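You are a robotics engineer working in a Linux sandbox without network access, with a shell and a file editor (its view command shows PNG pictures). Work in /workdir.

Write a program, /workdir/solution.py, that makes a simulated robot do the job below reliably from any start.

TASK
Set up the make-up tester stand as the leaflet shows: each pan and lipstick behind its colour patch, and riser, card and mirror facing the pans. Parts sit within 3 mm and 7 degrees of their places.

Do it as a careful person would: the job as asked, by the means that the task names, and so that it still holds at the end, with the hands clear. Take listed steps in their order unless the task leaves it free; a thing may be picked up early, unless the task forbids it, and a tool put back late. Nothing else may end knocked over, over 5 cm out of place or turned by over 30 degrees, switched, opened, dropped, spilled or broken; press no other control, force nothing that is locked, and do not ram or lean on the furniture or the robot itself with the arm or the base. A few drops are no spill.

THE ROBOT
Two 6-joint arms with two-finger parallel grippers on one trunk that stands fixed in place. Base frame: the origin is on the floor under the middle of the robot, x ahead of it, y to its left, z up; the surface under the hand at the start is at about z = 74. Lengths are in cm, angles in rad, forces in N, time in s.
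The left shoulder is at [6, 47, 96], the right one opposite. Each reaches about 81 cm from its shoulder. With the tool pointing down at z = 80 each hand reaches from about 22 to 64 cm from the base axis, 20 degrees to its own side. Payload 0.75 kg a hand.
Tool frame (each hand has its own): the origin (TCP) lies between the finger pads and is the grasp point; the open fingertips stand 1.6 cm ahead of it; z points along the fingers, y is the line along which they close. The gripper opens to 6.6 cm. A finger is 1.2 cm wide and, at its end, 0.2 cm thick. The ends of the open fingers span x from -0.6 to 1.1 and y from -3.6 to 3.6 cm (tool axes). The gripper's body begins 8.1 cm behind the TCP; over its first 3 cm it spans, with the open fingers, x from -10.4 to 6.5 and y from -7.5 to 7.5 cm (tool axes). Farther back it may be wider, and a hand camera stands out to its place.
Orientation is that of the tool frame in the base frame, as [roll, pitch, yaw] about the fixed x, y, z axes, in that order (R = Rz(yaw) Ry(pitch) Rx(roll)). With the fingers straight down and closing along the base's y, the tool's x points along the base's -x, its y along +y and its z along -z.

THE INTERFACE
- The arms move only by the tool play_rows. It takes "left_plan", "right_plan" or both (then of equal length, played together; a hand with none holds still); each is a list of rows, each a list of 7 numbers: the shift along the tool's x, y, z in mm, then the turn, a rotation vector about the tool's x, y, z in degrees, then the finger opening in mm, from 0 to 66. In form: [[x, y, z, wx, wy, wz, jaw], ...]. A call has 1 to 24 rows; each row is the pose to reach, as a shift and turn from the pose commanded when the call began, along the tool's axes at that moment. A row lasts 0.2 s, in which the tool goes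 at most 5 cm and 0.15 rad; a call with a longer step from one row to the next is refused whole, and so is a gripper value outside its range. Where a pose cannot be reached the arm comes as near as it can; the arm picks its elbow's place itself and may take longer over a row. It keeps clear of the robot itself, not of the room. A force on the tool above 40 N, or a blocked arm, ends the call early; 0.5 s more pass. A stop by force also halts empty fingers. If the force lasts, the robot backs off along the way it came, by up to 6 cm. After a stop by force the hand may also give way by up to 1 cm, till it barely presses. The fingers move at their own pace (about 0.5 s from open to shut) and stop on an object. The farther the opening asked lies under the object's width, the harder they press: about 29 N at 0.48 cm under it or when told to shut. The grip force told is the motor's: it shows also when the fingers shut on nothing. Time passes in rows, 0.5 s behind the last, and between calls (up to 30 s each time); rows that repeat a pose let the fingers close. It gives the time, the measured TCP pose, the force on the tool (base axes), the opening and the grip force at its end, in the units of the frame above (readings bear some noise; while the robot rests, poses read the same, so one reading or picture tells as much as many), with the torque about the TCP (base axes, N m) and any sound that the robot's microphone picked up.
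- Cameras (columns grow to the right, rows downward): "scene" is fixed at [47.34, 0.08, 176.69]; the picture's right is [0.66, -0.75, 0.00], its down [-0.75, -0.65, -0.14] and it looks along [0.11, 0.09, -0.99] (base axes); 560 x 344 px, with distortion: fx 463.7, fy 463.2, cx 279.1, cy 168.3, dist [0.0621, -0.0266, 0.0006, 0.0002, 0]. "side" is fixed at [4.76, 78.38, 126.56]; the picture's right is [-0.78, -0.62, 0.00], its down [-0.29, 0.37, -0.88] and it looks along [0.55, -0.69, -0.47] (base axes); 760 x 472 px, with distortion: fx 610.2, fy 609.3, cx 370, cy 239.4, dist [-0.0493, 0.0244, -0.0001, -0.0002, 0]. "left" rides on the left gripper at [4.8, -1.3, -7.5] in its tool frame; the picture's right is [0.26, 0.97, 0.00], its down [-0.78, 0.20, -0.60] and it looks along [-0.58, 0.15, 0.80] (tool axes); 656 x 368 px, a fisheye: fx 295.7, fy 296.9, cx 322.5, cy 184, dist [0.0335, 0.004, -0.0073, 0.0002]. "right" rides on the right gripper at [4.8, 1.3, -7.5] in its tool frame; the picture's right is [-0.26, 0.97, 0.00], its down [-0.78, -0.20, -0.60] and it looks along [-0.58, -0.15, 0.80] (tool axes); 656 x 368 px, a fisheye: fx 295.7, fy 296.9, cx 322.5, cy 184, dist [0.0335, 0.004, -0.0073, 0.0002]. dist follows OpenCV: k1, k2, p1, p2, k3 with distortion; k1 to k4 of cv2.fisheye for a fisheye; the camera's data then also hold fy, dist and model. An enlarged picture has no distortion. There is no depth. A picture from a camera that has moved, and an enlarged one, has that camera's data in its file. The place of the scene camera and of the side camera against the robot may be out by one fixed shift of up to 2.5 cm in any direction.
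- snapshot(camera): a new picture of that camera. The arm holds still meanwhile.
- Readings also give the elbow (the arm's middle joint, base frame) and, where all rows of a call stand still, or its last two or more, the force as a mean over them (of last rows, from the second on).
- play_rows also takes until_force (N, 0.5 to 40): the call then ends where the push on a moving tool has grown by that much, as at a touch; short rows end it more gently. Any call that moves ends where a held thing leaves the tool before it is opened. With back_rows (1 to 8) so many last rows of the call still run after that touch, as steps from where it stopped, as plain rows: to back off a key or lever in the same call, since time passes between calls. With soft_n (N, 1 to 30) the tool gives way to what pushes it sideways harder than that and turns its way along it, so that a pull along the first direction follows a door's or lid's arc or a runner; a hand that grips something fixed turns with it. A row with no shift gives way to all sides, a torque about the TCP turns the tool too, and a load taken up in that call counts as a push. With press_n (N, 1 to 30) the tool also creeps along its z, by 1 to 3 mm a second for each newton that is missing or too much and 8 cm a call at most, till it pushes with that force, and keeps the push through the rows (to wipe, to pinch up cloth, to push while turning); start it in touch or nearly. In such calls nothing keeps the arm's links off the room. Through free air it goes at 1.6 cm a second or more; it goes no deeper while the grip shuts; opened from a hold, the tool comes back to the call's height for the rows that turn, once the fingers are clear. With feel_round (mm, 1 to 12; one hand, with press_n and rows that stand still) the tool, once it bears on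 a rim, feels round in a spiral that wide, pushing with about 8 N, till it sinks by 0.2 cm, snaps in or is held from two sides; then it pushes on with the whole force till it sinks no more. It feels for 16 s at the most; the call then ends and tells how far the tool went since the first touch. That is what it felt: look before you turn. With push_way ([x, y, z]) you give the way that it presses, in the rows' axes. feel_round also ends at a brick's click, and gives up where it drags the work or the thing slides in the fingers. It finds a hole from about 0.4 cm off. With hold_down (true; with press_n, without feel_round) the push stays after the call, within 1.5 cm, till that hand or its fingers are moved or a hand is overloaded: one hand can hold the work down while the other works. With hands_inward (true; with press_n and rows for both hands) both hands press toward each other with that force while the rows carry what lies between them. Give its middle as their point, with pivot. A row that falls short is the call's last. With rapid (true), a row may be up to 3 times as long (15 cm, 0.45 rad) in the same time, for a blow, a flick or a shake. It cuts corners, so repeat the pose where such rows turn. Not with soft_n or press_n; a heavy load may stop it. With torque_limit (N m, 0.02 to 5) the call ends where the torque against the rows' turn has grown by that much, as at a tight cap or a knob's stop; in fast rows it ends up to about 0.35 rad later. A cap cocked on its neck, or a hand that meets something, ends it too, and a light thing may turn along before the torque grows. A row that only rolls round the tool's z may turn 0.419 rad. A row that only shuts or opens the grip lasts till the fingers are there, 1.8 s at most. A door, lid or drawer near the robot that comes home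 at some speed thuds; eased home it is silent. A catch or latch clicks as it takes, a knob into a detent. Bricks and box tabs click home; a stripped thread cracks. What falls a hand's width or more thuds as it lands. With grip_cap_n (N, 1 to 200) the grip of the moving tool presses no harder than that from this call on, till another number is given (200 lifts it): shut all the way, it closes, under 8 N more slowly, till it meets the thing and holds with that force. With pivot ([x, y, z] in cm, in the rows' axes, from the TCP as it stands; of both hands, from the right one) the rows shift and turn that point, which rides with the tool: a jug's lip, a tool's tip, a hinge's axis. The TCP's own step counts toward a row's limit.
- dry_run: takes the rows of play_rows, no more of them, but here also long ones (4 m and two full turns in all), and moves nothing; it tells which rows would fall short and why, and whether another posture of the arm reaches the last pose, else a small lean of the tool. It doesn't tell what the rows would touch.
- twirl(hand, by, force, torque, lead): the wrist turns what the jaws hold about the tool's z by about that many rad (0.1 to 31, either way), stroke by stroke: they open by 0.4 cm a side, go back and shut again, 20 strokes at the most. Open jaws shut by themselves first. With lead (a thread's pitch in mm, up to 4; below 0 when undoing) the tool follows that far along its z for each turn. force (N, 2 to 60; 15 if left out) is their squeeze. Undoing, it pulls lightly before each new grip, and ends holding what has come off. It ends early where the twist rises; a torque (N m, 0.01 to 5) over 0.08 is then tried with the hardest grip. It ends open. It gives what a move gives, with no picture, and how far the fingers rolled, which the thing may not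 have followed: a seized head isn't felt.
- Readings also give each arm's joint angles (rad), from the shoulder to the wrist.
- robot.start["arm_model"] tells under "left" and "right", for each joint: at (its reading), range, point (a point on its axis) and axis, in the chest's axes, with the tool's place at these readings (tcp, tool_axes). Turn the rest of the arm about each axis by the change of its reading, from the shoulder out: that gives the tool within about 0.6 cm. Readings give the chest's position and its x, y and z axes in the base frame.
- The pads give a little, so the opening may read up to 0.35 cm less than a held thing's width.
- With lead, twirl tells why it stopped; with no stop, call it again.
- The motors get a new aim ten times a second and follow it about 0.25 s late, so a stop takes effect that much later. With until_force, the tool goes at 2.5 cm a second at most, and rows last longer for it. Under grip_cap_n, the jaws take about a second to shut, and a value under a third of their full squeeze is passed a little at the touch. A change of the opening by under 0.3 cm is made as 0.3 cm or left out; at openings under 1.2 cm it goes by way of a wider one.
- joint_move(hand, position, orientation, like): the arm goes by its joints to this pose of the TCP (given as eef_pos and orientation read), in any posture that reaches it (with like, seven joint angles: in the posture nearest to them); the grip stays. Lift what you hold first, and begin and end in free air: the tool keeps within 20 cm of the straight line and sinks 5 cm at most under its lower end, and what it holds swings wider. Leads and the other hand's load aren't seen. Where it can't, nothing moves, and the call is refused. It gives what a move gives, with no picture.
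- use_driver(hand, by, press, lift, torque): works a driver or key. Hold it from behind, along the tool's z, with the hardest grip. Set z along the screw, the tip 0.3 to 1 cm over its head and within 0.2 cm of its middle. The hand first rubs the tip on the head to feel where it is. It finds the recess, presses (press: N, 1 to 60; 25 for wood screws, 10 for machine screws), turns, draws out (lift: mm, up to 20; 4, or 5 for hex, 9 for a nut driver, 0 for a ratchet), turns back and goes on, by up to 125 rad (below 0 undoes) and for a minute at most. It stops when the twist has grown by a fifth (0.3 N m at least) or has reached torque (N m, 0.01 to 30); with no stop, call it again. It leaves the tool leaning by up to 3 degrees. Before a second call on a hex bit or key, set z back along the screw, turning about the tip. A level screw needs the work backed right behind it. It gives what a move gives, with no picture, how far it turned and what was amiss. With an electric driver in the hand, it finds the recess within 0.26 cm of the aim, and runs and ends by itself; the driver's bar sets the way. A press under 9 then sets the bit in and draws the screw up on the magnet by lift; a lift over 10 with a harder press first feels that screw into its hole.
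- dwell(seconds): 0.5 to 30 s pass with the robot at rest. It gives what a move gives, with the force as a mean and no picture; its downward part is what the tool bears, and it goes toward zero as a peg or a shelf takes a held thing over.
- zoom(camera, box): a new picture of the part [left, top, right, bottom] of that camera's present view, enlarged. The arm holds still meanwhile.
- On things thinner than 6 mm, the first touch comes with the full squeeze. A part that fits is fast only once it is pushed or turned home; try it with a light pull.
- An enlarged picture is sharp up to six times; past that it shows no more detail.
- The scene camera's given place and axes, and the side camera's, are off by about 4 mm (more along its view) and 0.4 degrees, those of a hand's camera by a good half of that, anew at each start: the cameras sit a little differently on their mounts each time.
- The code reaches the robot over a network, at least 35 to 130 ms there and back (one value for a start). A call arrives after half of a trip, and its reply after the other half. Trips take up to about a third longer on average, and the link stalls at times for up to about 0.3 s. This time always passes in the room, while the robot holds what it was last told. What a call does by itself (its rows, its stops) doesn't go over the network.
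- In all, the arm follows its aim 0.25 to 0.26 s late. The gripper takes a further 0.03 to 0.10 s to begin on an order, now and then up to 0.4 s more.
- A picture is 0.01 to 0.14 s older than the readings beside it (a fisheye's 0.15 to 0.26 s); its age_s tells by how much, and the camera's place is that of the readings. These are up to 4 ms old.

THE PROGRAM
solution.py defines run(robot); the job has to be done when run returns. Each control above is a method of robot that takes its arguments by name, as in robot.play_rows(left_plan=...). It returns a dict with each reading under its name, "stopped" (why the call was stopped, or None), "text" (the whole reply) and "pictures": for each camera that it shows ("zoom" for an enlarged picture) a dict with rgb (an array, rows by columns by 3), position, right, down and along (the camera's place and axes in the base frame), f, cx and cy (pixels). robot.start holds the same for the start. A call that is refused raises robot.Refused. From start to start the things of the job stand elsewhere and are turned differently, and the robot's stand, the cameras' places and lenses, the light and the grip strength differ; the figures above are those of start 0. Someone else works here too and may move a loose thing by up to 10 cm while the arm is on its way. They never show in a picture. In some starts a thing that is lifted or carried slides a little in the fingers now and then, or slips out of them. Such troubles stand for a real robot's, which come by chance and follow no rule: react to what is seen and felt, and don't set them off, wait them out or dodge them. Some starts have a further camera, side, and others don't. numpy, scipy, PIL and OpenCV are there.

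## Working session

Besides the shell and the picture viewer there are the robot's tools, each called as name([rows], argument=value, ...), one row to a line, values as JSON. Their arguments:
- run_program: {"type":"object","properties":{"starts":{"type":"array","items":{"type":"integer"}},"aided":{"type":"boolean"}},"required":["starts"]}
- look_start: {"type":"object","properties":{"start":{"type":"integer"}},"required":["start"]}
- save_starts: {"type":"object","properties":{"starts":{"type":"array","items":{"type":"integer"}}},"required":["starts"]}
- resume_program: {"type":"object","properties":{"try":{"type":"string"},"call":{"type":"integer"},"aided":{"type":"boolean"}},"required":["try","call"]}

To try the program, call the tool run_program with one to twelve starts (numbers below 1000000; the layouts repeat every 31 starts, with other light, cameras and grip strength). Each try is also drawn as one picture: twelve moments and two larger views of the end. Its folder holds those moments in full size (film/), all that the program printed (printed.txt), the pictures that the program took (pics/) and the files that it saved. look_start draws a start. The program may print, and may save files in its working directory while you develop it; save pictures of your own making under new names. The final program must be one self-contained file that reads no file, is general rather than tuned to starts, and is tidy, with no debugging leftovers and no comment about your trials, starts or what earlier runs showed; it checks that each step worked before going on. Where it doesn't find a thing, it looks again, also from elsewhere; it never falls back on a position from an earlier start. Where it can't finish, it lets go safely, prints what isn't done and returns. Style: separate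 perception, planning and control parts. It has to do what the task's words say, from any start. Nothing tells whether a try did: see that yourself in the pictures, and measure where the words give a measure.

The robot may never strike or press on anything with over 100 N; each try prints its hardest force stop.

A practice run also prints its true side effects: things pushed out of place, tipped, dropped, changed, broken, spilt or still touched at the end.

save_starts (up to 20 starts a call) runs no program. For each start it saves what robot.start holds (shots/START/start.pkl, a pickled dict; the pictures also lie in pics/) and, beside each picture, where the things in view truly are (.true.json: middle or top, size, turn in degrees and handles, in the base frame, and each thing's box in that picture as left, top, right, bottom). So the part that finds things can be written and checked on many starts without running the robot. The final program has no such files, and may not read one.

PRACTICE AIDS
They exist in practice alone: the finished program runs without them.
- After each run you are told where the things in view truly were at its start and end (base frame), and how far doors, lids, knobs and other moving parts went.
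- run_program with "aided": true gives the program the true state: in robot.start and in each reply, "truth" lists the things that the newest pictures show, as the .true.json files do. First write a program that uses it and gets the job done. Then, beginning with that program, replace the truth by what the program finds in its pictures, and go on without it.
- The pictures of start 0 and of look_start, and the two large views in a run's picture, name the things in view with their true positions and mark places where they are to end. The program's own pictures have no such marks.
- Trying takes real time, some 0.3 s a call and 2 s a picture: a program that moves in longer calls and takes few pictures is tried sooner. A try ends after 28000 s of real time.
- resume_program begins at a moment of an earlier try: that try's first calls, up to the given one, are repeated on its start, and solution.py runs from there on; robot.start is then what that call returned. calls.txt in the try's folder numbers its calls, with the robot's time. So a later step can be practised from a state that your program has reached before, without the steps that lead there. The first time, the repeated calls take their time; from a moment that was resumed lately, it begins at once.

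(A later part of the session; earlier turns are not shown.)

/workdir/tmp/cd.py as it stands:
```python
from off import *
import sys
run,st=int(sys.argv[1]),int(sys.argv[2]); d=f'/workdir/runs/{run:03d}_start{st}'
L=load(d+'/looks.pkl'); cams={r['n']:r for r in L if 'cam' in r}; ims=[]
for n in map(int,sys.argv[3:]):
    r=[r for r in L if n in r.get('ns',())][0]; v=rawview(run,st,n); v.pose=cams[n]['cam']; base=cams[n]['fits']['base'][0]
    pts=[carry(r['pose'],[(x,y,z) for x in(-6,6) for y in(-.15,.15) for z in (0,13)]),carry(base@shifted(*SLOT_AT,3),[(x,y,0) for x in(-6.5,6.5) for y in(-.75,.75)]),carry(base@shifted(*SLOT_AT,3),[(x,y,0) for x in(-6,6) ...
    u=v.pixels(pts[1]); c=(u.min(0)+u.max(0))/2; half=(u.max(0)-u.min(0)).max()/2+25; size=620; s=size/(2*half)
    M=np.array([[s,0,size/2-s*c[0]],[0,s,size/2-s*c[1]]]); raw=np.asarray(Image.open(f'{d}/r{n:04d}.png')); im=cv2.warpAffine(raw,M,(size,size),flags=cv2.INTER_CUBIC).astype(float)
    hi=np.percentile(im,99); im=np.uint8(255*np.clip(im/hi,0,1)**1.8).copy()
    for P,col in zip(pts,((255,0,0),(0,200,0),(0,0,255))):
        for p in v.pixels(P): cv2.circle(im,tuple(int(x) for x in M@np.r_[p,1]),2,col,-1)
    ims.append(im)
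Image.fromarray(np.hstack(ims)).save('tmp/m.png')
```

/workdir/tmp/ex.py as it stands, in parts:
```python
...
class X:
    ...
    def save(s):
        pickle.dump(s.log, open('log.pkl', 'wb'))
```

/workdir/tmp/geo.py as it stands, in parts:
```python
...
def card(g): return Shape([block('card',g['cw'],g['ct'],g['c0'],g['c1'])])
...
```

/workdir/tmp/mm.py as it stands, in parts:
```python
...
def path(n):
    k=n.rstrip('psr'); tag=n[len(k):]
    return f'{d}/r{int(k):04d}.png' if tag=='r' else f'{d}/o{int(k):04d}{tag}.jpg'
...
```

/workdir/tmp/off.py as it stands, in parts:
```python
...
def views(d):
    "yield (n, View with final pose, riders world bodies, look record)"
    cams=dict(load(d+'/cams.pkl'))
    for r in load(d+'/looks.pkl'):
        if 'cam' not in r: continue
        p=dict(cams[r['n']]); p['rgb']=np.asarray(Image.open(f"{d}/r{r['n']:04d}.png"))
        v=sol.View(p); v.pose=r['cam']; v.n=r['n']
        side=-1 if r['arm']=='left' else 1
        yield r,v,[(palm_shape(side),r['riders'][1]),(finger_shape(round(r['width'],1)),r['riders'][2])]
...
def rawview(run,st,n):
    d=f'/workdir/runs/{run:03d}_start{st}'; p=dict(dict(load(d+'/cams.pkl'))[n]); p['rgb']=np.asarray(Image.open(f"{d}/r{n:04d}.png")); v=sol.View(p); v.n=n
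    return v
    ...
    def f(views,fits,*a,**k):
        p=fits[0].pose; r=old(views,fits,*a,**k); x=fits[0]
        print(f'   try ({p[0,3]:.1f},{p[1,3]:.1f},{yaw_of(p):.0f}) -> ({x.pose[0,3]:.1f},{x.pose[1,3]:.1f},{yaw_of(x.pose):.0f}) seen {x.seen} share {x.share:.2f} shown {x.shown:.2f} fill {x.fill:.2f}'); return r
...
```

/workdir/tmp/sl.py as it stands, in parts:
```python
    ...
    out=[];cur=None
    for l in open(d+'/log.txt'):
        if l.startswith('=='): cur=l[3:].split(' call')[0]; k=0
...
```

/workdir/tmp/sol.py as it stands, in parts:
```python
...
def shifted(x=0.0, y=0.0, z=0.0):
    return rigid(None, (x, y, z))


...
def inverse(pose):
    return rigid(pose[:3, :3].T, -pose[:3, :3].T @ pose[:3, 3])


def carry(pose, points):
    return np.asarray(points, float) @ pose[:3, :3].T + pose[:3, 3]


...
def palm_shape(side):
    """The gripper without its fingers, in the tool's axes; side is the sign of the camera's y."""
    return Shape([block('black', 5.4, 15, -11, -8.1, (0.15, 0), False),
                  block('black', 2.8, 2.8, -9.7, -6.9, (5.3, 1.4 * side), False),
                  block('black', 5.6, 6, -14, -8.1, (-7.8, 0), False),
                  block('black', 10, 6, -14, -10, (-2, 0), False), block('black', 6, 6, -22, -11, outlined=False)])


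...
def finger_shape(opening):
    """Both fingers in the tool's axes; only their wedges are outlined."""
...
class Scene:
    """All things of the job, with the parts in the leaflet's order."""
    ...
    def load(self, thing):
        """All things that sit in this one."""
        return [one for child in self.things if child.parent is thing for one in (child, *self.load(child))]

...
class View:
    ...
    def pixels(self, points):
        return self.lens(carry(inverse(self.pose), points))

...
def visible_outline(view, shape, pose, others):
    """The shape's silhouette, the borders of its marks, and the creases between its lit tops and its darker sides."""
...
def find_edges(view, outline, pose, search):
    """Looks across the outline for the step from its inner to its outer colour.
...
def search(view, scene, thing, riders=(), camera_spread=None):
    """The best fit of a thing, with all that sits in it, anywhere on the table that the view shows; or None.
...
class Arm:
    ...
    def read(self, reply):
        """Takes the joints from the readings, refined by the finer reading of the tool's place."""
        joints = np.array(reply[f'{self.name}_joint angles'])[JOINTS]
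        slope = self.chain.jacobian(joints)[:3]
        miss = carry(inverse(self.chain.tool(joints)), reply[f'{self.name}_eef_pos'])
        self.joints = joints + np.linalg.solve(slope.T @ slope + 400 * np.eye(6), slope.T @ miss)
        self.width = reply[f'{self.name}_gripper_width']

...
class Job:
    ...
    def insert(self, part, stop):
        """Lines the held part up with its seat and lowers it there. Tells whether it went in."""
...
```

View /workdir/tmp/m.png

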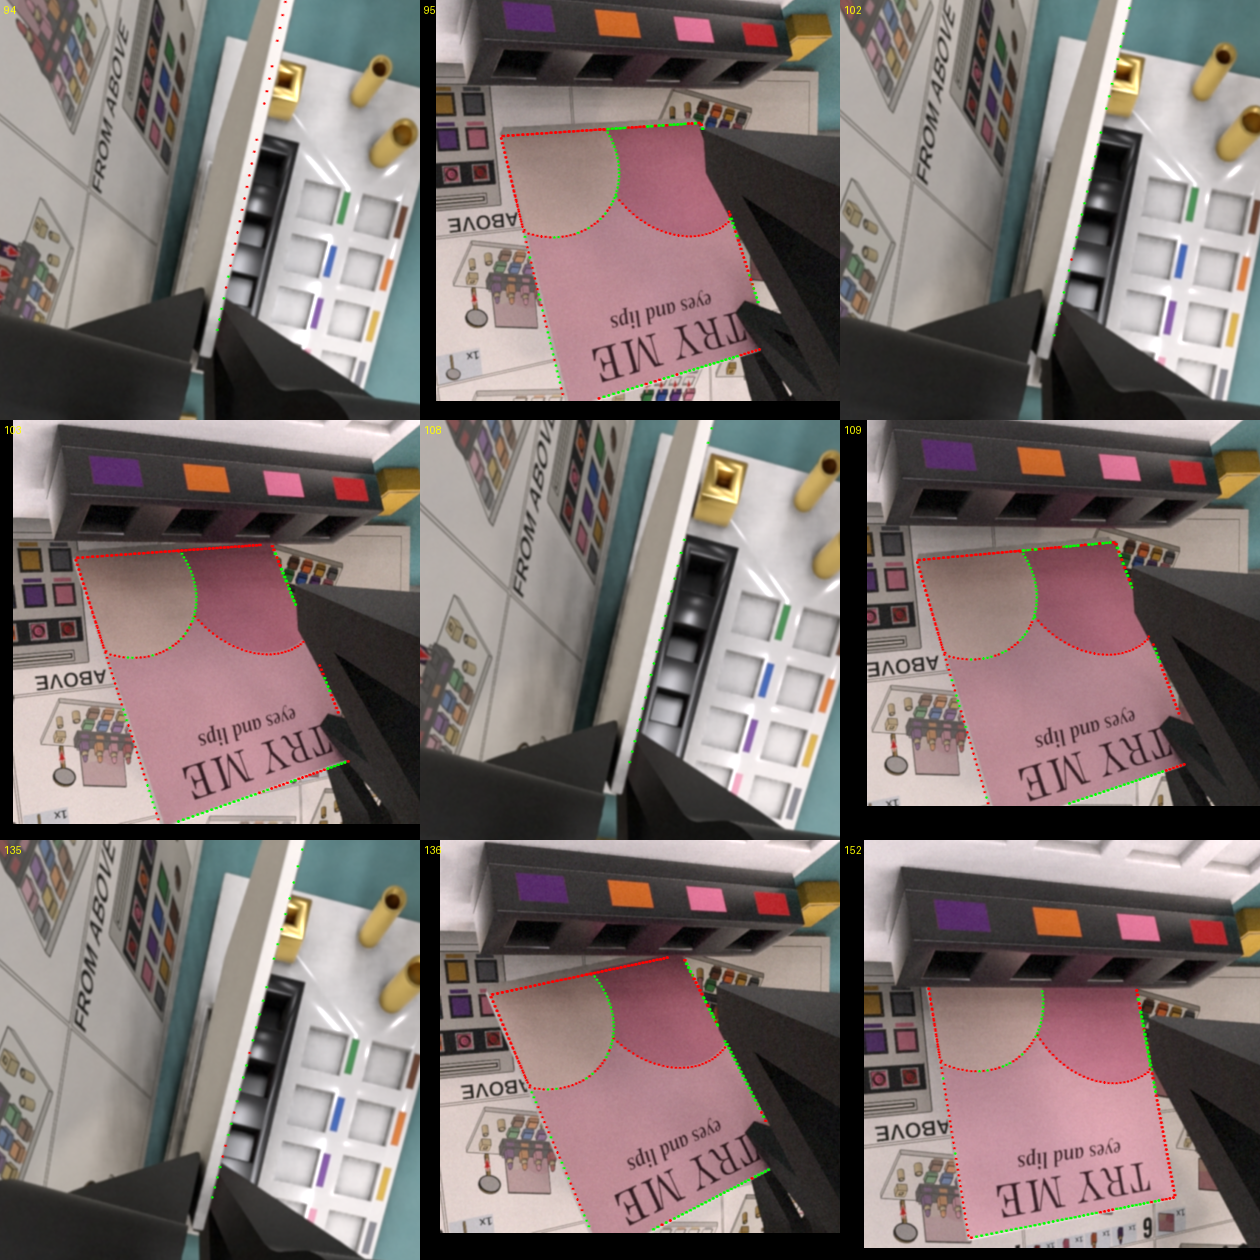

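```bash
cd /workdir && cat src/p20_parts.py; cat src/p60_control.py
```

```text
# ---------------------------------------------------------------------------
# The kit. A part's x runs to the right and its y to the back, as seen from its front.
# ---------------------------------------------------------------------------

PLATE_TOP = 1.6
COLUMNS = (-9.5, -5.5, -1.5, 2.5)
PAN_ROWS = ((-1.1, ('pink', 'purple', 'blue', 'green')), (-5.6, ('grey', 'gold', 'orange', 'brown')))
LIPSTICK_ROW = ('red', 'rose', 'orange', 'purple')
RISER_AT, SLOT_AT, SOCKET_AT = (-3.5, 3.5), (-3.5, 7.0), (8.6, 3.6)
BIG_TUBE_AT, SMALL_TUBE_AT = (6.8, -4.8), (10.3, -2.2)


def white_block(width, depth, low, high, at=(0, 0)):
    """Only the top of a white block stands out; its sides fade into their shadow."""
    return block('white', width, depth, high - 0.02, high, at), block('shade', width, depth, low, high - 0.02, at, False)


def base_shape():
    solids = [*white_block(24, 16.4, 0, PLATE_TOP), *white_block(13, 1.5, PLATE_TOP, 3.0, SLOT_AT),
              block('brass', 2.35, 2.35, PLATE_TOP, 3.57, SOCKET_AT),
              lathed('brass', [(0.94, PLATE_TOP), (0.94, 4.2)], BIG_TUBE_AT),
              lathed('brass', [(0.74, PLATE_TOP), (0.74, 4.2)], SMALL_TUBE_AT)]
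    solids += [lathed('brass', [(0.35, PLATE_TOP), (0.35, 2.2), (0.2, 2.4)], (RISER_AT[0] + side, RISER_AT[1]))
               for side in (-6, 6)]
    marks = [Mark(colour, 'white', rectangle(2.4, 0.55), shifted(x, y - 1.9, PLATE_TOP + 0.005))
             for y, colours in PAN_ROWS for x, colour in zip(COLUMNS, colours)]
    return Shape(solids, marks)


def pan_shape(colour):
    return Shape([block(colour, 2.67, 2.67, 0, 1.45)], step=0.12)


def lipstick_shape(colour):
    return Shape([block(colour, 1.86, 1.86, 0, 4.14), lathed('brass', [(0.735, 4.14), (0.735, 5.55)]),
                  lathed(colour, [(0.61, 5.55), (0.61, 6.3), (0.43, 7.0), (0.15, 7.3)])], step=0.15)


def riser_shape():
    marks = [Mark(colour, 'black', rectangle(2.03, 1.15), shifted(x - RISER_AT[0], -1.705, 1.75) @ turned('x', 90))
             for x, colour in zip(COLUMNS, LIPSTICK_ROW)]
    return Shape([block('black', 16, 3.4, 0, 2.78)], marks)


def card_shape():
    corners = rectangle(12, 13) + (0, 6.5)
    prints = [('card', corners)]
    for colour, radius, middle in (('blush', 4.85, (-3.65, 1.65)), ('cream', 4.05, (4.05, 1.35))):
        blob = np.clip(circle(radius, 40) + middle, corners[0], corners[2])
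        prints.append((colour, blob[ConvexHull(blob).vertices]))
    return Shape([block('white', 12, 0.3, 0, 13)],
                 [Mark(colour, 'white', outline, shifted(y=-0.155) @ turned('x', 90)) for colour, outline in prints])


def mirror_shape():
    disc = [(x, side * 0.325, 9.9 + z) for side in (-1, 1) for x, z in circle(2.88, 32)]
    glass = Mark('glass', 'brass', circle(2.6, 32), shifted(0, -0.33, 9.9) @ turned('x', 90))
    return Shape([block('brass', 0.8, 0.8, 0, 7.05), Solid('brass', disc)], [glass], step=0.15)


def big_brush_shape():
    return Shape([lathed('pink', [(0.6, 0), (0.6, 7.8)]), lathed('brass', [(0.64, 7.8), (0.64, 9.8)]),
                  lathed('hair', [(0.64, 9.8), (1.14, 10.6), (1.27, 11.5), (1.0, 12.4), (0.3, 12.9)])], step=0.15)


def slim_brush_shape():
    return Shape([lathed('petrol', [(0.38, 0), (0.38, 8.8)]), lathed('brass', [(0.43, 8.8), (0.43, 10.8)]),
                  lathed('hair', [(0.43, 10.8), (0.47, 11.6), (0.15, 12.5)])], step=0.15)


def holder_shape():
    return Shape([block('wood', 15.6, 3.96, 0, 3.0)])


def foot_shape():
    return Shape([block('wood', 10, 4, 0, 0.6), block('wood', 10, 1.6, 0.6, 2.4)])


def leaflet_shape():
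    return Shape([block('white', 42, 0.3, low, high, (0, 0.15), high < 20).moved(turned('x', -15))
                  for low, high in ((0.1, 3), (3, 12), (12, 31.2))], step=0.5)


TABLE = (Shape([block('table', 200, 200, -3, 0, outlined=False)]), shifted(50, 0, TABLE_Z))
WALL = Shape([block('white', 120, 2, 0, 60, (0, 14.5), False)])
TRUNK = (Shape([block('black', 34, 130, 0, 11, outlined=False)]), shifted(2, 0, TABLE_Z))
FOREARM = Shape([block('black', 5.5, 5.5, -26, 2.5, outlined=False)])
SPOT = Shape([lathed('table', [(3.2, 0.5), (3.2, 4)], outlined=False)])
FINGERTIP, WIDEST = np.array([0.38, 0.0, 1.7]), 6.6


@functools.lru_cache(maxsize=2)
def palm_shape(side):
    """The gripper without its fingers, in the tool's axes; side is the sign of the camera's y."""
    return Shape([block('black', 5.4, 15, -11, -8.1, (0.15, 0), False),
                  block('black', 2.8, 2.8, -9.7, -6.9, (5.3, 1.4 * side), False),
                  block('black', 5.6, 6, -14, -8.1, (-7.8, 0), False),
                  block('black', 10, 6, -14, -10, (-2, 0), False), block('black', 6, 6, -22, -11, outlined=False)])


@functools.lru_cache(maxsize=64)
def finger_shape(opening):
    """Both fingers in the tool's axes; only their wedges are outlined."""
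    solids = []
    for side in (-1, 1):
        wedge = [(x, y, 1.7) for x in (-0.12, 0.88) for y in (0.027, 0.196)]
        wedge += [(x, y, -3.5) for x in (-1.22, 1.98) for y in (0.497, 2.27)]
        root = [(x, y, z) for x, z in ((-1.3, -3.4), (2.1, -3.4), (-2.2, -4.2), (2.95, -4.2), (-2.2, -8.1), (2.4, -8.1),
                                       (2.95, -5.4)) for y in (0.49, 2.55)]
        solids += [Solid('black', [(x, side * (opening / 2 + y), z) for x, y, z in corners], corners is wedge)
                   for corners in (wedge, root)]
    return Shape(solids, step=0.15)


# ---------------------------------------------------------------------------
# Control
# ---------------------------------------------------------------------------

WIDE_BOX = [100, 0, 550, 200]
STILL = 0.0005


class Trouble(Exception):
    """A step did not work out."""


def eased(count):
    share = np.arange(1, count + 1) / count
    return share - 0.6 * np.sin(2 * np.pi * share) / (2 * np.pi)


class Arm:
    """One arm with its hand and camera. aim is the posture whose pose was commanded last."""

    def __init__(self, robot, name):
        self.robot, self.name = robot, name
        self.chain = Chain(robot.start['arm_model'][name], robot.start['chest position'])
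        self.read(robot.start)
        self.calibration, self.band = Calibration(self.chain, self.joints), DeadBand(self.chain)
        self.aim, self.ways, self.jaw = self.joints, np.zeros(6), WIDEST
        self.load, self.grasp, self.anchored = None, None, False
        self.mount = mount_from_fingers(self.zoom(WIDE_BOX), self.chain.tool(self.joints), round(self.width, 1))

    def read(self, reply):
        """Takes the joints from the readings, refined by the finer reading of the tool's place."""
        joints = np.array(reply[f'{self.name}_joint angles'])[JOINTS]
        slope = self.chain.jacobian(joints)[:3]
        miss = carry(inverse(self.chain.tool(joints)), reply[f'{self.name}_eef_pos'])
        self.joints = joints + np.linalg.solve(slope.T @ slope + 400 * np.eye(6), slope.T @ miss)
        self.width = reply[f'{self.name}_gripper_width']

    @property
    def pose(self):
        return self.calibration.frames(self.joints)[1]

    def bodies(self, loaded=True):
        """The forearm, the hand and, if loaded, what it holds."""
        forearm, tool = self.calibration.frames(self.joints)
        fingers = finger_shape(round(self.grasp.width if self.load else self.width, 1))
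        bodies = [(FOREARM, forearm), (palm_shape(self.chain.side), tool), (fingers, tool)]
        return [*bodies, (self.load.shape, self.load.pose)] if self.load and loaded else bodies

    def zoom(self, box):
        return self.robot.zoom(camera=self.name, box=box)['pictures']['zoom']

    def view(self, points=None):
        """A new view from the hand's camera: a wide one, or one of these points."""
        self.calibration.move_to(self.joints)
        camera = self.pose @ self.mount
        plain = self.robot.start['pictures'][self.name]
        view = View(self.zoom(WIDE_BOX if points is None else box_around(plain, carry(inverse(camera), points))))
        view.pose = camera
        return view

    def play(self, aims, **options):
        """Commands these postures in turn."""
        postures, last = [], self.aim
        for aim in aims:
            step = six_of(inverse(self.chain.tool(last)) @ self.chain.tool(aim))
            postures += list(np.linspace(last, aim, int(max(length(step[:3]) / 4.3, length(step[3:]) / 0.13)) + 2)[1:])
            last = aim
        for first in range(0, len(postures), 24):
            batch, back = postures[first:first + 24], inverse(self.chain.tool(self.aim))
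            steps = [six_of(back @ self.chain.tool(aim)) for aim in batch]
            rows = [np.r_[10 * step[:3], np.degrees(step[3:]), 10 * self.jaw].round(4).tolist() for step in steps]
            reply = self.robot.play_rows(**{f'{self.name}_plan': rows}, **options)
            self.read(reply)
            self.aim = batch[-1]
            if reply['stopped']:
                self.aim, self.ways = self.joints, np.zeros(6)
                self.band.blur(2)
            if self.load and self.jaw == 0 and self.width < 0.4 * self.grasp.width:
                part = self.load
                part.lose()
                self.let_go(self.grasp.opening)
                raise Trouble(f'the {part.name} slipped out of the fingers')
            if reply['stopped']:
                raise Trouble(f"the {self.name} arm was stopped: {reply['stopped']}")

    def follow(self, path, trust=2.5):
        """Leads the joints along a path of postures and tells whether the tool ended within trust of its goal.

        Such a miss is put down to the joints, and learnt from; a greater one means that the hand bears on something.
        """
        start, last, ways, aims = self.joints, self.joints, np.zeros(6), []
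        for posture in path:
            moving = np.abs(posture - last) > STILL
            ways = np.where(moving, np.sign(posture - last), ways)
            if not aims and (ways != self.ways).any():
                aims.append(last + self.band.lead(last, 0.9 * ways))
            last = np.where(moving, posture, last)
            aims.append(last + self.band.lead(last, ways))
        self.ways = ways
        self.band.blur(length(last - start))
        self.play(aims + aims[-1:])
        free = length((self.chain.tool(last) - self.chain.tool(self.joints))[:3, 3]) < trust
        if free:
            self.band.learn(self.joints, ways, last - self.joints)
        return free

    def sweep(self, corners):
        """Goes through these postures at an even pace, starting and ending gently."""
        corners = np.array([self.joints, *corners])
        marks = np.cumsum([0, *(self.chain.travel(*pair) + 1e-3 for pair in zip(corners, corners[1:]))])
        at = marks[-1] * eased(int(marks[-1] / 2.5) + 3)
        self.follow(np.column_stack([np.interp(at, marks, column) for column in corners.T]))

    def glide(self, poses, pace=1.2, trust=2.0):
        """Takes the tool through these poses in straight lines, by about pace a row."""
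        path = []
        for start, end in zip([self.pose, *poses], poses):
            step = six_of(inverse(start) @ end)
            count = int((length(step[:3]) + 12 * length(step[3:])) / pace) + 2
            path += [self.calibration.solve(between(start, end, share)) for share in eased(count)]
        return self.follow(path, trust)

    def straight(self, pose, pace=1.2, trust=2.0):
        return self.glide([pose], pace, trust)

    def home_in(self, pose, within, tries=3, trust=2.0):
        """Takes the tool to pose and corrects till the readings have it within this distance, on the level."""
        for _ in range(tries):
            if not self.straight(pose, trust=trust):
                raise Trouble(f'the {self.name} hand met something')
            if length((carry(self.pose, FINGERTIP) - carry(pose, FINGERTIP)) * (1, 1, 0.4)) < within:
                break

    def set_jaw(self, opening, **options):
        self.jaw = min(opening, WIDEST)
        self.play([self.aim] * 3, **options)

    def let_go(self, opening, back=STANDOFF):
        """Opens the fingers and draws them back."""
        self.load = None
        self.set_jaw(opening)
        self.straight(self.pose @ shifted(z=-back))
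```

```bash
cd /workdir && cat src/p50_planning.py
```

```text
# ---------------------------------------------------------------------------
# Planning
# ---------------------------------------------------------------------------

STANDOFF, HOVER, RELEASE_ROOM = 6.0, 2.0, 0.7
MEETING_AT = (40, 0, 99)
BLOCKED = 100.0


def room_bodies(scene, without=()):
    """All that stands in the way. Parts at their places count as upright, since they give way within their play."""
    wall = [] if scene.leaflet.pose is None else [(WALL, scene.leaflet.pose)]
    return [TABLE, TRUNK, *wall, *((thing.shape, thing.seated.pose if thing.done else thing.pose) for thing in scene.standing(without))]


class Obstacles:
    """Bodies to keep clear of."""

    def __init__(self, bodies):
        self.bodies = bodies
        self.middles = np.array([carry(pose, shape.middle) for shape, pose in bodies])
        self.radii = np.array([shape.radius for shape, _ in bodies])

    def crowding(self, shape, pose, least, ample):
        """A cost for each body that comes nearer to the shape than ample; BLOCKED if nearer than least."""
        near = length(self.middles - carry(pose, shape.middle)) < self.radii + shape.radius + ample
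        gaps = np.array([gap_between(shape, pose, *self.bodies[index], ample) for index in np.flatnonzero(near)])
        return (((ample - gaps) / (ample - least)) ** 2 + BLOCKED * (gaps < least)).sum()

    def hand_cost(self, arm, tool, opening, finger_room=(0.02, 0.7)):
        return (self.crowding(finger_shape(round(opening, 1)), tool, *finger_room)
                + self.crowding(palm_shape(arm.chain.side), tool, 0.4, 2.5))

    def arm_cost(self, arm, joints, opening, finger_room=(0.02, 0.7)):
        forearm, tool = arm.calibration.frames(joints)
        return self.hand_cost(arm, tool, opening, finger_room) + self.crowding(FOREARM, forearm, 1, 3)


def strain(arm, tools):
    """A cost of coming near the joints' limits at these poses of the tool; BLOCKED if one is out of reach."""
    room = math.inf
    for tool in tools:
        room = min(room, arm.chain.room(arm.calibration.solve(tool)))
        if room < 0:
            return BLOCKED
    return 8 * max(0.35 - room, 0) ** 2


class Stop:
    """An arm picks a part up from a seat, or sets it down there."""

    def __init__(self, arm, grasp, seat, picking, obstacles):
        self.arm, self.grasp, self.seat, self.obstacles = arm, grasp, seat, obstacles
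        self.opening = grasp.opening if picking else grasp.width + RELEASE_ROOM
        entry, holding = (seat.pose @ grasp.entry, seat.turned(grasp.tipping)) if picking else (seat.pose @ grasp.pose, seat)
        self.tools = [entry, holding.raised(seat.depth + HOVER) @ grasp.pose, entry @ shifted(z=-STANDOFF)]
        self.strain = strain(arm, self.tools) + seat.slant / 4

    def cost(self):
        cost = self.strain
        for tool, opening, weight in zip(self.tools, (self.opening, self.grasp.width, self.opening), (1, 0.5, 0.5)):
            if cost < BLOCKED:
                crowding = self.obstacles.arm_cost(self.arm, self.arm.calibration.solve(tool), opening)
                cost += crowding if crowding >= BLOCKED else weight * crowding
        return cost


@dataclass
class Hold:
    """An arm holds the part already."""
    arm: object
    grasp: Grasp
    strain = cost = 0.0

    @classmethod
    def of(cls, arm):
        return cls(arm, Grasp(inverse(arm.load.offset), arm.grasp.width, 0))


def stops(hands, part, seat, picking, obstacles):
    """For each (arm, grasp) of hands that reaches the seat, its stops: one for each way in which the part may lie there."""
    seats = [seat.turned(turn) for turn in part.turns]
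    if not picking:
        seats = [one.slanted(slant) for one in seats for slant in part.slants]
    every = {hand: [Stop(*hand, one, picking, obstacles) for one in seats] for hand in hands}
    return {hand: near for hand, options in every.items() if (near := [stop for stop in options if stop.strain < BLOCKED])}


def cheapest(options, trials=60):
    """The cost and the steps of the cheapest of options, which lists (fixed cost, steps); BLOCKED and None if none is free."""
    best, best_cost = None, BLOCKED
    for bound, fixed, steps in sorted(((fixed + sum(step.strain for step in steps), fixed, steps)
                                       for fixed, steps in options), key=lambda entry: entry[0]):
        trials -= best is not None
        if bound >= best_cost or trials < 0:
            break
        cost = fixed
        for step in steps:
            cost += step.cost if cost < best_cost else 0
        if cost < best_cost:
            best, best_cost = steps, cost
    return best_cost, best


def direct_leg(picks, places, trials=60):
    """The best pick and place with the same arm and grasp."""
    return cheapest([(grasp.cost, (pick, place)) for arm, grasp in picks
                     for pick in picks[arm, grasp] for place in places.get((arm, grasp), ())], trials)


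def free_stops(options, count=50):
    """The best free stop of each arm and grasp, for the cheapest of them."""
    best = (cheapest([(0, (stop,)) for stop in some], 2)[1] for some in options.values())
    return sorted((steps[0] for steps in best if steps), key=lambda stop: stop.cost + stop.grasp.cost)[:count]


def free_spots(scene, obstacles, cost):
    """The places on the table with room for a part, the cheapest first."""
    table = ConvexHull(np.vstack(list(scene.trodden.values()))).equations
    spots = [spot for spot in np.mgrid[24:84:2.5, -36:60:2.5].reshape(2, -1).T if (table[:, :2] @ spot + table[:, 2]).max() < -1.5]
    return (spot for spot in sorted(spots, key=cost) if obstacles.crowding(SPOT, standing(*spot, 0), 0.1, 0.2) == 0)


def table_leg(scene, part, picks, places, obstacles):
    """The best pick and place that leave the part on the table where it can be taken straight to its place."""
    def remoteness(spot):
        return 0.1 * length(spot - part.pose[:2, 3]) + sum(
            min((max(length(spot - arm.chain.shoulder[:2]) - 50, 0) ** 2 / 20 for arm, _ in hands), default=0)
            for hands in (picks, places))

    best_cost, best, rest = BLOCKED, None, part.rests[0][0]
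    rest = shifted(*-carry(rest, part.shape.middle)[:2]) @ rest
    for count, spot in enumerate(itertools.islice(free_spots(scene, obstacles, remoteness), 80)):
        for yaw in range(count * 20 % 45, 360 if part.stand else part.period, 45):
            seat = Seat(None, standing(*spot, yaw) @ rest)
            if obstacles.crowding(part.shape, seat.raised(0.6), 0.3, 0.5) == 0:
                first, leg = direct_leg(picks, stops(picks, part, seat, False, obstacles), 5)
                second = direct_leg(stops(places, part, seat, True, obstacles), places, 5)[0] if leg else 0
                if first + second < best_cost:
                    best_cost, best = first + second, leg
        if best_cost < 1.5 + 0.5 * count:
            break
    return best_cost, best


def return_leg(scene, arm):
    """The stop at which the arm can put its load back into the stand that it came from; or None."""
    part, hold = arm.load, Hold.of(arm)
    if part.stand is None or part.stand.host.pose is None:
        return None
    places = stops([(arm, hold.grasp)], part, part.stand, False, Obstacles(room_bodies(scene, [part])))
    steps = direct_leg({(arm, hold.grasp): [hold]}, places)[1]
    return steps and steps[1]


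def shedding(scene, arm):
    """A pose of the tool in which its load, as it hangs now, just touches a free spot of the table; or None."""
    part, obstacles = arm.load, Obstacles(room_bodies(scene))
    x, y, _ = carry(part.pose, part.shape.middle)
    drop = TABLE_Z + 0.1 - carry(part.pose, part.shape.points)[:, 2].min()
    for spot in free_spots(scene, obstacles, lambda spot: length(spot - (x, y))):
        tool = shifted(*spot - (x, y), drop) @ arm.pose
        if strain(arm, [tool, shifted(z=HOVER) @ tool]) + obstacles.hand_cost(arm, tool, arm.grasp.width + RELEASE_ROOM) \
                + obstacles.crowding(part.shape, tool @ part.offset, 0.05, 0.1) < BLOCKED:
            return tool
    return None


class Meeting:
    """The arm of one stop hands a part over to that of another, which takes it turned about its axis by turn."""
    strain = 0.0

    def __init__(self, give, take, turn, poses, strains):
        self.give, self.take, self.turn, self.poses, self.strains = give, take, turn, poses, strains
        self.pose = None

    def cost(self):
        give, take = self.give, self.take
        cost = 0
        for back, gape in ((0, 0), (0, 2), (STANDOFF / 2, 2)):
            for staying, moving, frame in ((give, take, self.turn), (take, give, inverse(self.turn))):
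                hand = Obstacles([(shape, staying.grasp.pose)
                                  for shape in (finger_shape(round(staying.grasp.width, 1)), palm_shape(staying.arm.chain.side))])
                tool = frame @ moving.grasp.pose @ shifted(z=-back)
                cost += hand.hand_cost(moving.arm, tool, moving.grasp.width + gape, (0.5, 2.5))
                if cost >= BLOCKED:
                    return cost
        costs = (self.strains(give.arm, give.grasp, 0) + self.strains(take.arm, take.grasp, round(yaw_of(self.turn)))
                 + [lean_of(pose) / 60 for pose in self.poses])
        self.pose = self.poses[np.argmin(costs)]
        return cost / 3 + costs.min()


def passing_leg(part, picks, places):
    """The best pick by one arm, place by the other and meeting of the two."""
    poses = [standing(*MEETING_AT[:2], yaw, MEETING_AT[2]) @ turned('x', nod) @ turned('y', sway) @ shifted(*-part.shape.middle)
             for yaw in range(0, 360, 30) for nod in (-35, 0, 35) for sway in (-35, 0, 35)]

    @functools.cache
    def strains(arm, grasp, yaw):
        tools = [pose @ turned('z', yaw) @ grasp.pose for pose in poses]
        return np.array([strain(arm, [tool, tool @ shifted(z=-STANDOFF - 2)]) + 0.1 * abs(arm.calibration.solve(tool)[3])
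                         for tool in tools])

    return cheapest([(sum(stop.grasp.cost + stop.cost - stop.strain for stop in (give, take)),
                      (give, take, Meeting(give, take, turn, poses, strains)))
                     for give, take in itertools.product(free_stops(picks), free_stops(places))
                     if give.arm is not take.arm for turn in part.turns[::2]], 150)


def hands_for(part, arms):
    return [(arm, grasp) for arm in arms for grasp in part.grasps if (arm, grasp) not in part.failed]


def clearing_leg(scene, part, arms):
    """If a neighbour leaves no room to pick the part up: that neighbour, and the steps that put it aside on the table."""
    def is_free(without):
        return bool(free_stops(stops(hands_for(part, arms), part, part.seat, True, Obstacles(room_bodies(scene, without)))))

    loose = [other for other in scene.parts if other in scene.standing([part]) and other.rests and not other.done]
    for other in [] if is_free([part]) else sorted(loose, key=lambda other: length(other.place - part.place))[:3]:
        if is_free([part, other]):
            hands, obstacles = hands_for(other, arms), Obstacles(room_bodies(scene, [other]))
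            picks, places = (stops(hands, other, seat, seat is not other.home, obstacles) for seat in (other.seat, other.home))
            return other, table_leg(scene, other, picks, places, obstacles)[1]
    return None, None


def plan(scene, part, arms):
    """The next steps for a part: a pick or a hold, a place, and maybe a meeting between them. None if there is no way."""
    obstacles = Obstacles(room_bodies(scene, [part, *scene.load(part)]))
    hands = hands_for(part, arms)
    if part.parent in arms:
        hold = Hold.of(part.parent)
        picks = {(hold.arm, hold.grasp): [hold]}
        hands += list(picks) * ((hold.arm, hold.arm.grasp) not in part.failed)
    else:
        picks = stops(hands, part, part.seat, True, obstacles)
    cost, steps = direct_leg(picks, stops([hand for hand in hands if hand in picks], part, part.home, False, obstacles))
    if cost > 3.5:
        places = stops([(arm, grasp) for arm, grasp in hands if not grasp.lean], part, part.home, False, obstacles)
        other_cost, other = passing_leg(part, picks, places) if part.stand else table_leg(scene, part, picks, places, obstacles)
        if other_cost + 1.5 < cost:
            cost, steps = other_cost, other
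    return cost, steps


def corner_first(stop):
    """How a card goes into its slot: the seat at which one corner dips in, well short of the slot's end,
    and the poses by which the card is then slid to that end and levelled."""
    def way(side):
        tipped, end = turned_about((6 * side, 0, 0), 'y', 6 * side), seat.pose @ shifted(0.3 * side, 0, 0.35)
        return Seat(seat.host, seat.offset @ shifted(x=-side) @ tipped, seat.depth), [end @ tipped, end]

    def cost(side):
        tools = [way(side)[0].raised(height) @ grasp.pose for height in (0, HOVER)]
        return strain(stop.arm, tools) - 0.2 * side * carry(grasp.pose, FINGERTIP)[0]

    seat, grasp = stop.seat, stop.grasp
    return way(min((-1, 1), key=cost))


def route(arm, goal, obstacles):
    """Postures that lead from where the arm is to the joints goal, raised and drawn back as far as is needed."""
    def aside(joints, rise, back):
        tool = arm.calibration.frames(joints)[1]
        inward = unit((arm.chain.shoulder - tool[:3, 3]) * (1, 1, 0))
        return np.clip(arm.calibration.solve(shifted(*back * inward + (0, 0, rise)) @ tool), *arm.chain.limits.T)

    def cost_at(joints):
        cost = obstacles.arm_cost(arm, joints, arm.width if arm.load else max(arm.width, arm.jaw), (0.1, 1.5))
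        if arm.load:
            cost += obstacles.crowding(arm.load.shape, arm.calibration.frames(joints)[1] @ arm.load.offset, 0.2, 1.8)
        return cost

    best, best_cost = None, math.inf
    for rise, back in sorted(itertools.product((0, 3, 6, 10, 15, 21), (0, 5, 11)), key=sum):
        corners = [arm.joints, aside(arm.joints, rise, back), aside(goal, rise, back), goal] if rise + back else [arm.joints, goal]
        cost = 0.04 * (rise + back)
        for joints in (start + share * (end - start) for start, end in zip(corners, corners[1:])
                       for share in np.linspace(0, 1, int(arm.chain.travel(start, end) / 2.5) + 2)[1:]):
            cost += max(cost_at(joints) - 0.2, 0) if cost < best_cost else 0
        if cost < best_cost:
            best, best_cost = corners[1:], cost
    return best


def viewing(arm, target, distance, slant):
    """The tool's pose from which its camera sees the target, looking down at it by slant from the plumb line."""
    ahead = np.subtract(target, arm.chain.shoulder)
    sight = turned('z', math.degrees(math.atan2(ahead[1], ahead[0]))) @ turned('y', 180 - slant)
    return shifted(*target) @ sight @ shifted(z=-distance) @ turned('y', 12) @ shifted(*-arm.mount[:3, 3])


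def watching(arm, eye, target):
    """The tool's pose with its camera at eye and the target in view."""
    x, y, z = np.subtract(target, eye)
    sight = turned('z', math.degrees(math.atan2(y, x))) @ turned('y', math.degrees(math.atan2(math.hypot(x, y), z)))
    return shifted(*eye) @ sight @ turned('y', 15) @ shifted(*-arm.mount[:3, 3])


def fronting(arm, pose, obstacles):
    """A pose of the tool, well clear of all things, from which its camera has a full view of a card's face; or None."""
    sights = [carry(turned('z', 180 + aside * arm.chain.side) @ turned('y', -rise), (distance, 0, 0))
              for aside in range(10, 111, 10) for rise in (30, 40, 50) for distance in (28, 35, 42)]
    for sight in sorted(sights, key=lambda sight: length(sight) / 100 - abs(unit(sight) @ pose[:3, 1])):
        tool = watching(arm, pose[:3, 3] + sight, carry(pose, (0, 0, 3)))
        if tool[0, 3] > 24 and strain(arm, [tool]) < 0.5 \
                and obstacles.arm_cost(arm, arm.calibration.solve(tool), WIDEST, (5, 6)) < 0.1:
            return tool
    return None
```

```bash
cd /workdir && python3 tmp/cd.py 26 71 113 119 && cp tmp/m.png tmp/m1.png && python3 tmp/cd.py 26 71 147 151 && python3 -c "
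from PIL import Image; import numpy as np
Image.fromarray(np.vstack([np.asarray(Image.open('tmp/m1.png')),np.asarray(Image.open('tmp/m.png'))])).save('tmp/m.png')"
```

```text
(no output)
```

View /workdir/tmp/m.png

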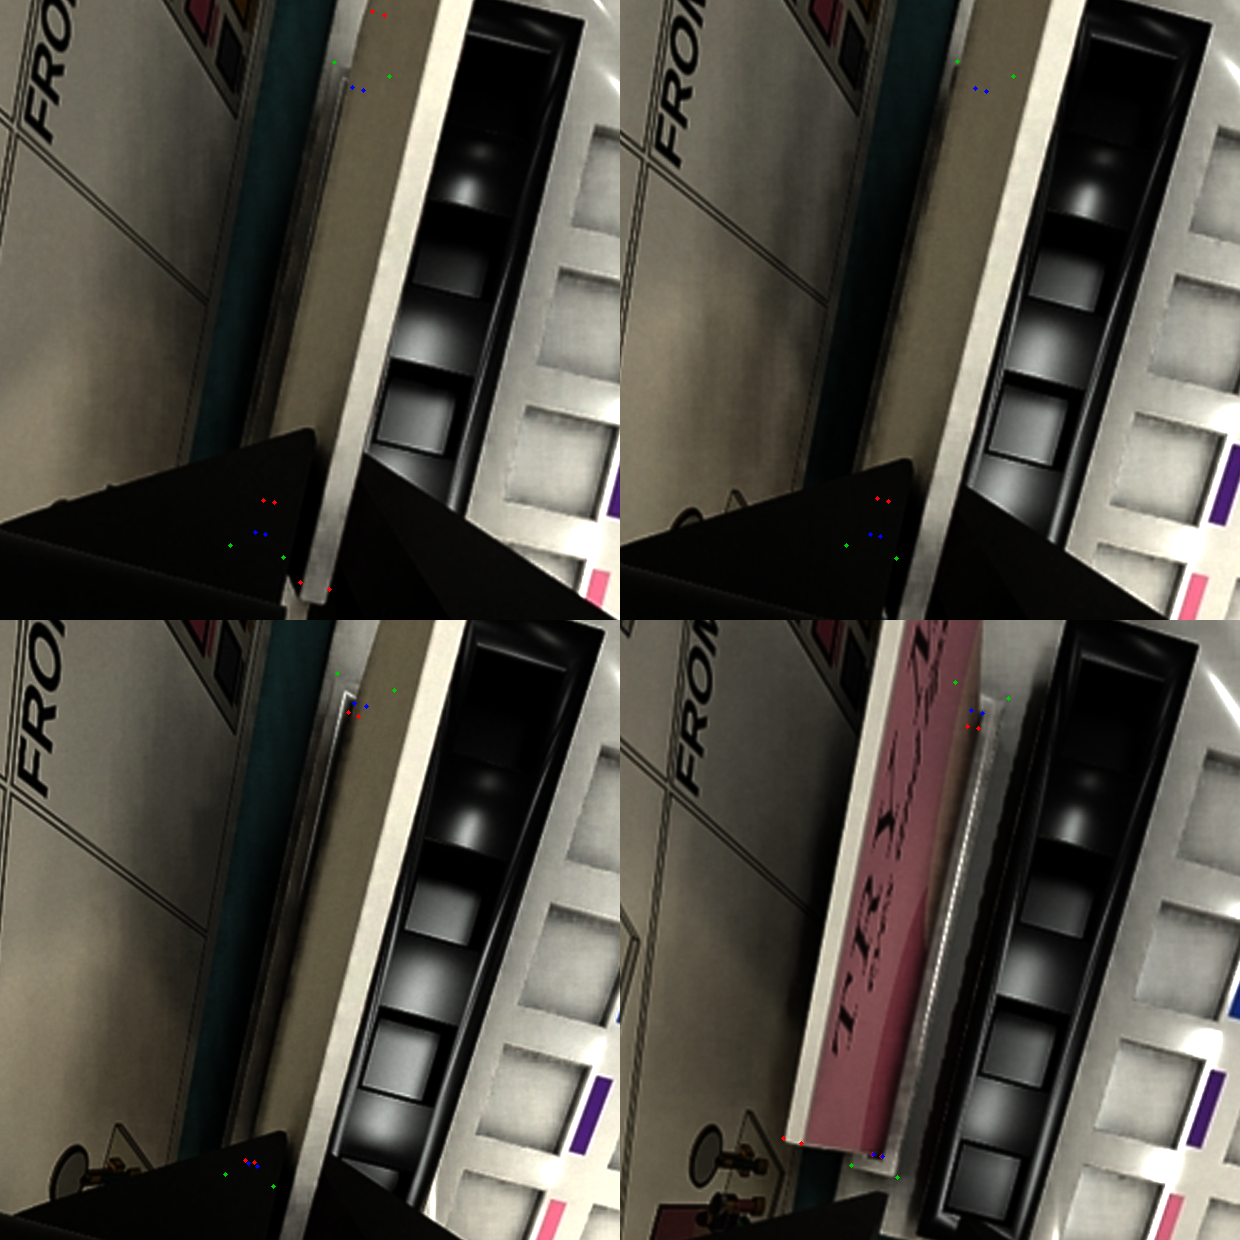

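```bash
cd /workdir && cat > tmp/cy.py <<'E'
import sys; sys.path.insert(0,'/workdir/tmp')
from off import *
import glob,re
for d in sorted(glob.glob('/workdir/runs/02[3-9]_start*')):
    if not os.path.exists(d+'/looks.pkl'): continue
    L=load(d+'/looks.pkl'); cams={r['n']:r for r in L if 'cam' in r}; out=[]
    for r in L:
        if r.get('part')=='card' and len(r['ns'])==2:
            c=cams[r['ns'][0]]
            if not c['load']: continue
            h=inverse(c['tool'])@r['pose']; y=carry(h,[(-6,0,0),(6,0,0),(0,0,13)])[:,1]*np.sign(h[1,1])
            out.append(f"{r['ns'][0]}:"+' '.join(f'{v:+.2f}' for v in y))
    print(d.split('/')[-1],' | '.join(out))
    t=open(d+'/log.txt').read(); m=re.search(r'== card.*?(?===|\Z)',t[t.find('== card'):] ,re.S) if '== card' in t else None
    s=t[t.find('== card')+5:]; s=s[:s.find('==')]
    print('      ',' ; '.join(re.sub(r'\s+',' ',l.split(']',1)[1]) for l in s.splitlines() if 'sunk' in l))
E
python3 tmp/cy.py | cut -c1-420
```

```text
023_start44 95:-0.07 -0.05 +0.04 | 100:-0.06 -0.08 +0.02 | 106:-0.03 -0.05 +0.02 | 111:-0.04 -0.04 +0.06
        [-0.03 0.02 0.47] ;  [ 0.09 -0.01 0.47] ;  [0.11 0.09 0.06]
023_start87 147:-0.01 +0.01 +0.03 | 150:+0.05 +0.05 -0.06 | 155:+0.07 +0.09 -0.06 | 160:+0.05 +0.07 -0.06
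        [-0.01 0.07 0.51] ;  [0.08 0.15 0.36] ;  [0.06 0.11 0.03]
024_start63 106:-0.09 -0.11 -0.06 | 111:-0.05 -0.06 -0.07 | 116:-0.16 -0.18 -0.06
        [ 0.05 -0.02 0.5 ] ;  [0.01 0.1 0.53] ;  [0.02 0.17 0.23]
024_start68 73:-0.11 -0.11 -0.01 | 78:-0.03 -0.03 -0.00 | 84:-0.02 -0.02 -0.00 | 89:-0.12 -0.14 +0.01
        [-0.03 0.04 0.35] ;  [0.02 0.01 0.49] ;  [0.04 0.19 0.4 ]
024_start71 
       
024_start74 
       
026_start71 94:-0.26 +0.04 +0.14 | 97:-0.07 -0.04 +0.01 | 102:-0.17 -0.16 +0.04 | 108:-0.24 -0.25 +0.04 | 113:-0.20 -0.19 +0.03 | 119:-0.42 +0.05 +0.26 | 124:-0.46 -0.40 +0.03 | 130:-0.24 -0.23 +0.04 | 135:+0.16 +0.20 +0.01 | 141:+0.08 +0.09 +0.02 | 147:-0.07 -0.09 +0.04
        [-0.05 -0.01 0.68] ;  [-0.37 0.19 0.71] ;  [-0.39 0.39 0.64] ;  [0.13 0.01 0.59] ;  [0.05 0.08 0.62] ;  [0.1 0.38 0.61] ;  [-0.01 -0.11 0.54] ;  [ 0.09 -0.05 0.54] ;  [0.11 0.15 0.55] ;  [0.23 0.34 1.5 ] ;  [-0.02 0.02 0.7 ] ;  [-0.12 0.13 0.5 ] ;  [-0.1 0.39 0.44]
026_start79 91:-0.05 -0.12 -0.03 | 96:+0.29 -0.18 -0.21 | 101:-0.05 -0.03 +0.01
        [0.05 0. 0.35] ;  [ 0.01 -0.11 0.35] ;  [ 0.02 -0.1 0.02]
```

```bash
cd /workdir && cat src/p00_head.py | sed -n 12,45p; cat > tmp/cw.py <<'E'
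import sys; sys.path.insert(0,'/workdir/tmp')
from off import *
import glob
S={t.name:t for t in Scene().things}
for d in sorted(glob.glob('/workdir/runs/02[346]_start*')):
    if not os.path.exists(d+'/looks.pkl'): continue
    L=load(d+'/looks.pkl'); recs=[r for r in L if r.get('part')=='card' and len(r['ns'])==2][:4]; ns={n for r in recs for n in r['ns']}
    run,st=int(d.split('/')[-1][:3]),int(d.split('start')[-1]); cams={r['n']:r for r in L if 'cam' in r}
    for p in recs[::3]:
        n=p['ns'][1]; v=rawview(run,st,n); v.pose=cams[n]['cam']; r0=cams[p['ns'][0]]
        b=[(palm_shape(-1 if r0['arm']=='left' else 1),r0['riders'][1]),(finger_shape(.3),r0['riders'][2])]
        oth=[TABLE,*b,*[(S[k].shape,f[0]) for k,f in cams[n]['fits'].items() if k!='card']]; line=''
        for off in (0,1.0):
            pose=p['pose']@shifted(off*.5,0,off); o=visible_outline(v,S['card'].shape,pose,oth); px,nm,w=find_edges(v,o,pose,3); u=v.pixels(carry(pose,o.points)); miss=np.abs(((px-u)*nm).sum(1))
            line+=' | '+' '.join(f'{((w>t)&(miss<1.6)).mean():.2f}' for t in (.2,.1,.06,.03))
        print(run,st,n,len(w),line)
E
python3 tmp/cw.py
```

```text
TABLE_Z = 74.0

# Colour of a top face under white balance, then the range of shading that it shows.
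COLOURS = {
    'table': ((0.39, 0.57, 0.58), 0.25, 1.3),
    'glass': ((0.39, 0.57, 0.58), 0.2, 1.3),
    'white': ((1.00, 1.00, 1.00), 0.5, 1.7),
    'shade': ((0.55, 0.58, 0.58), 0.4, 1.35),
    'black': ((0.20, 0.21, 0.21), 0.1, 1.4),
    'brass': ((0.90, 0.78, 0.37), 0.2, 1.5),
    'wood': ((0.85, 0.65, 0.42), 0.25, 1.2),
    'blue': ((0.26, 0.43, 0.77), 0.14, 1.3),
    'brown': ((0.50, 0.34, 0.24), 0.14, 1.3),
    'gold': ((0.92, 0.75, 0.30), 0.14, 1.3),
    'green': ((0.30, 0.63, 0.36), 0.14, 1.3),
    'grey': ((0.49, 0.51, 0.53), 0.14, 1.3),
    'orange': ((0.96, 0.55, 0.25), 0.14, 1.3),
    'pink': ((0.96, 0.65, 0.77), 0.14, 1.3),
    'purple': ((0.52, 0.33, 0.70), 0.14, 1.3),
    'red': ((0.80, 0.22, 0.24), 0.14, 1.3),
    'rose': ((0.92, 0.50, 0.68), 0.14, 1.3),
    'card': ((0.95, 0.72, 0.82), 0.35, 1.2),
    'blush': ((0.88, 0.56, 0.69), 0.35, 1.2),
    'cream': ((0.92, 0.84, 0.81), 0.35, 1.2),
    'petrol': ((0.20, 0.50, 0.52), 0.25, 1.2),
    'hair': ((0.42, 0.33, 0.27), 0.14, 1.3),
}
COLOUR_INDEX = {name: index for index, name in enumerate(COLOURS)}


23 44 96 489  | 0.43 0.48 0.54 0.57 | 0.01 0.03 0.03 0.03
23 44 112 384  | 0.45 0.57 0.70 0.76 | 0.01 0.01 0.02 0.02
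23 87 148 106  | 0.40 0.42 0.44 0.44 | 0.02 0.02 0.02 0.02
23 87 161 78  | 0.48 0.48 0.49 0.49 | 0.03 0.03 0.03 0.04
24 63 107 441  | 0.66 0.78 0.80 0.82 | 0.02 0.03 0.03 0.05
24 63 121 367  | 0.85 0.92 0.92 0.92 | 0.01 0.01 0.02 0.03
24 68 74 466  | 0.52 0.58 0.65 0.70 | 0.01 0.03 0.04 0.05
24 68 90 379  | 0.53 0.70 0.75 0.84 | 0.01 0.05 0.07 0.09
26 71 95 440  | 0.34 0.50 0.56 0.63 | 0.05 0.09 0.10 0.12
26 71 109 419  | 0.35 0.50 0.51 0.65 | 0.03 0.05 0.06 0.08
26 79 92 452  | 0.12 0.21 0.27 0.32 | 0.02 0.06 0.07 0.14
```

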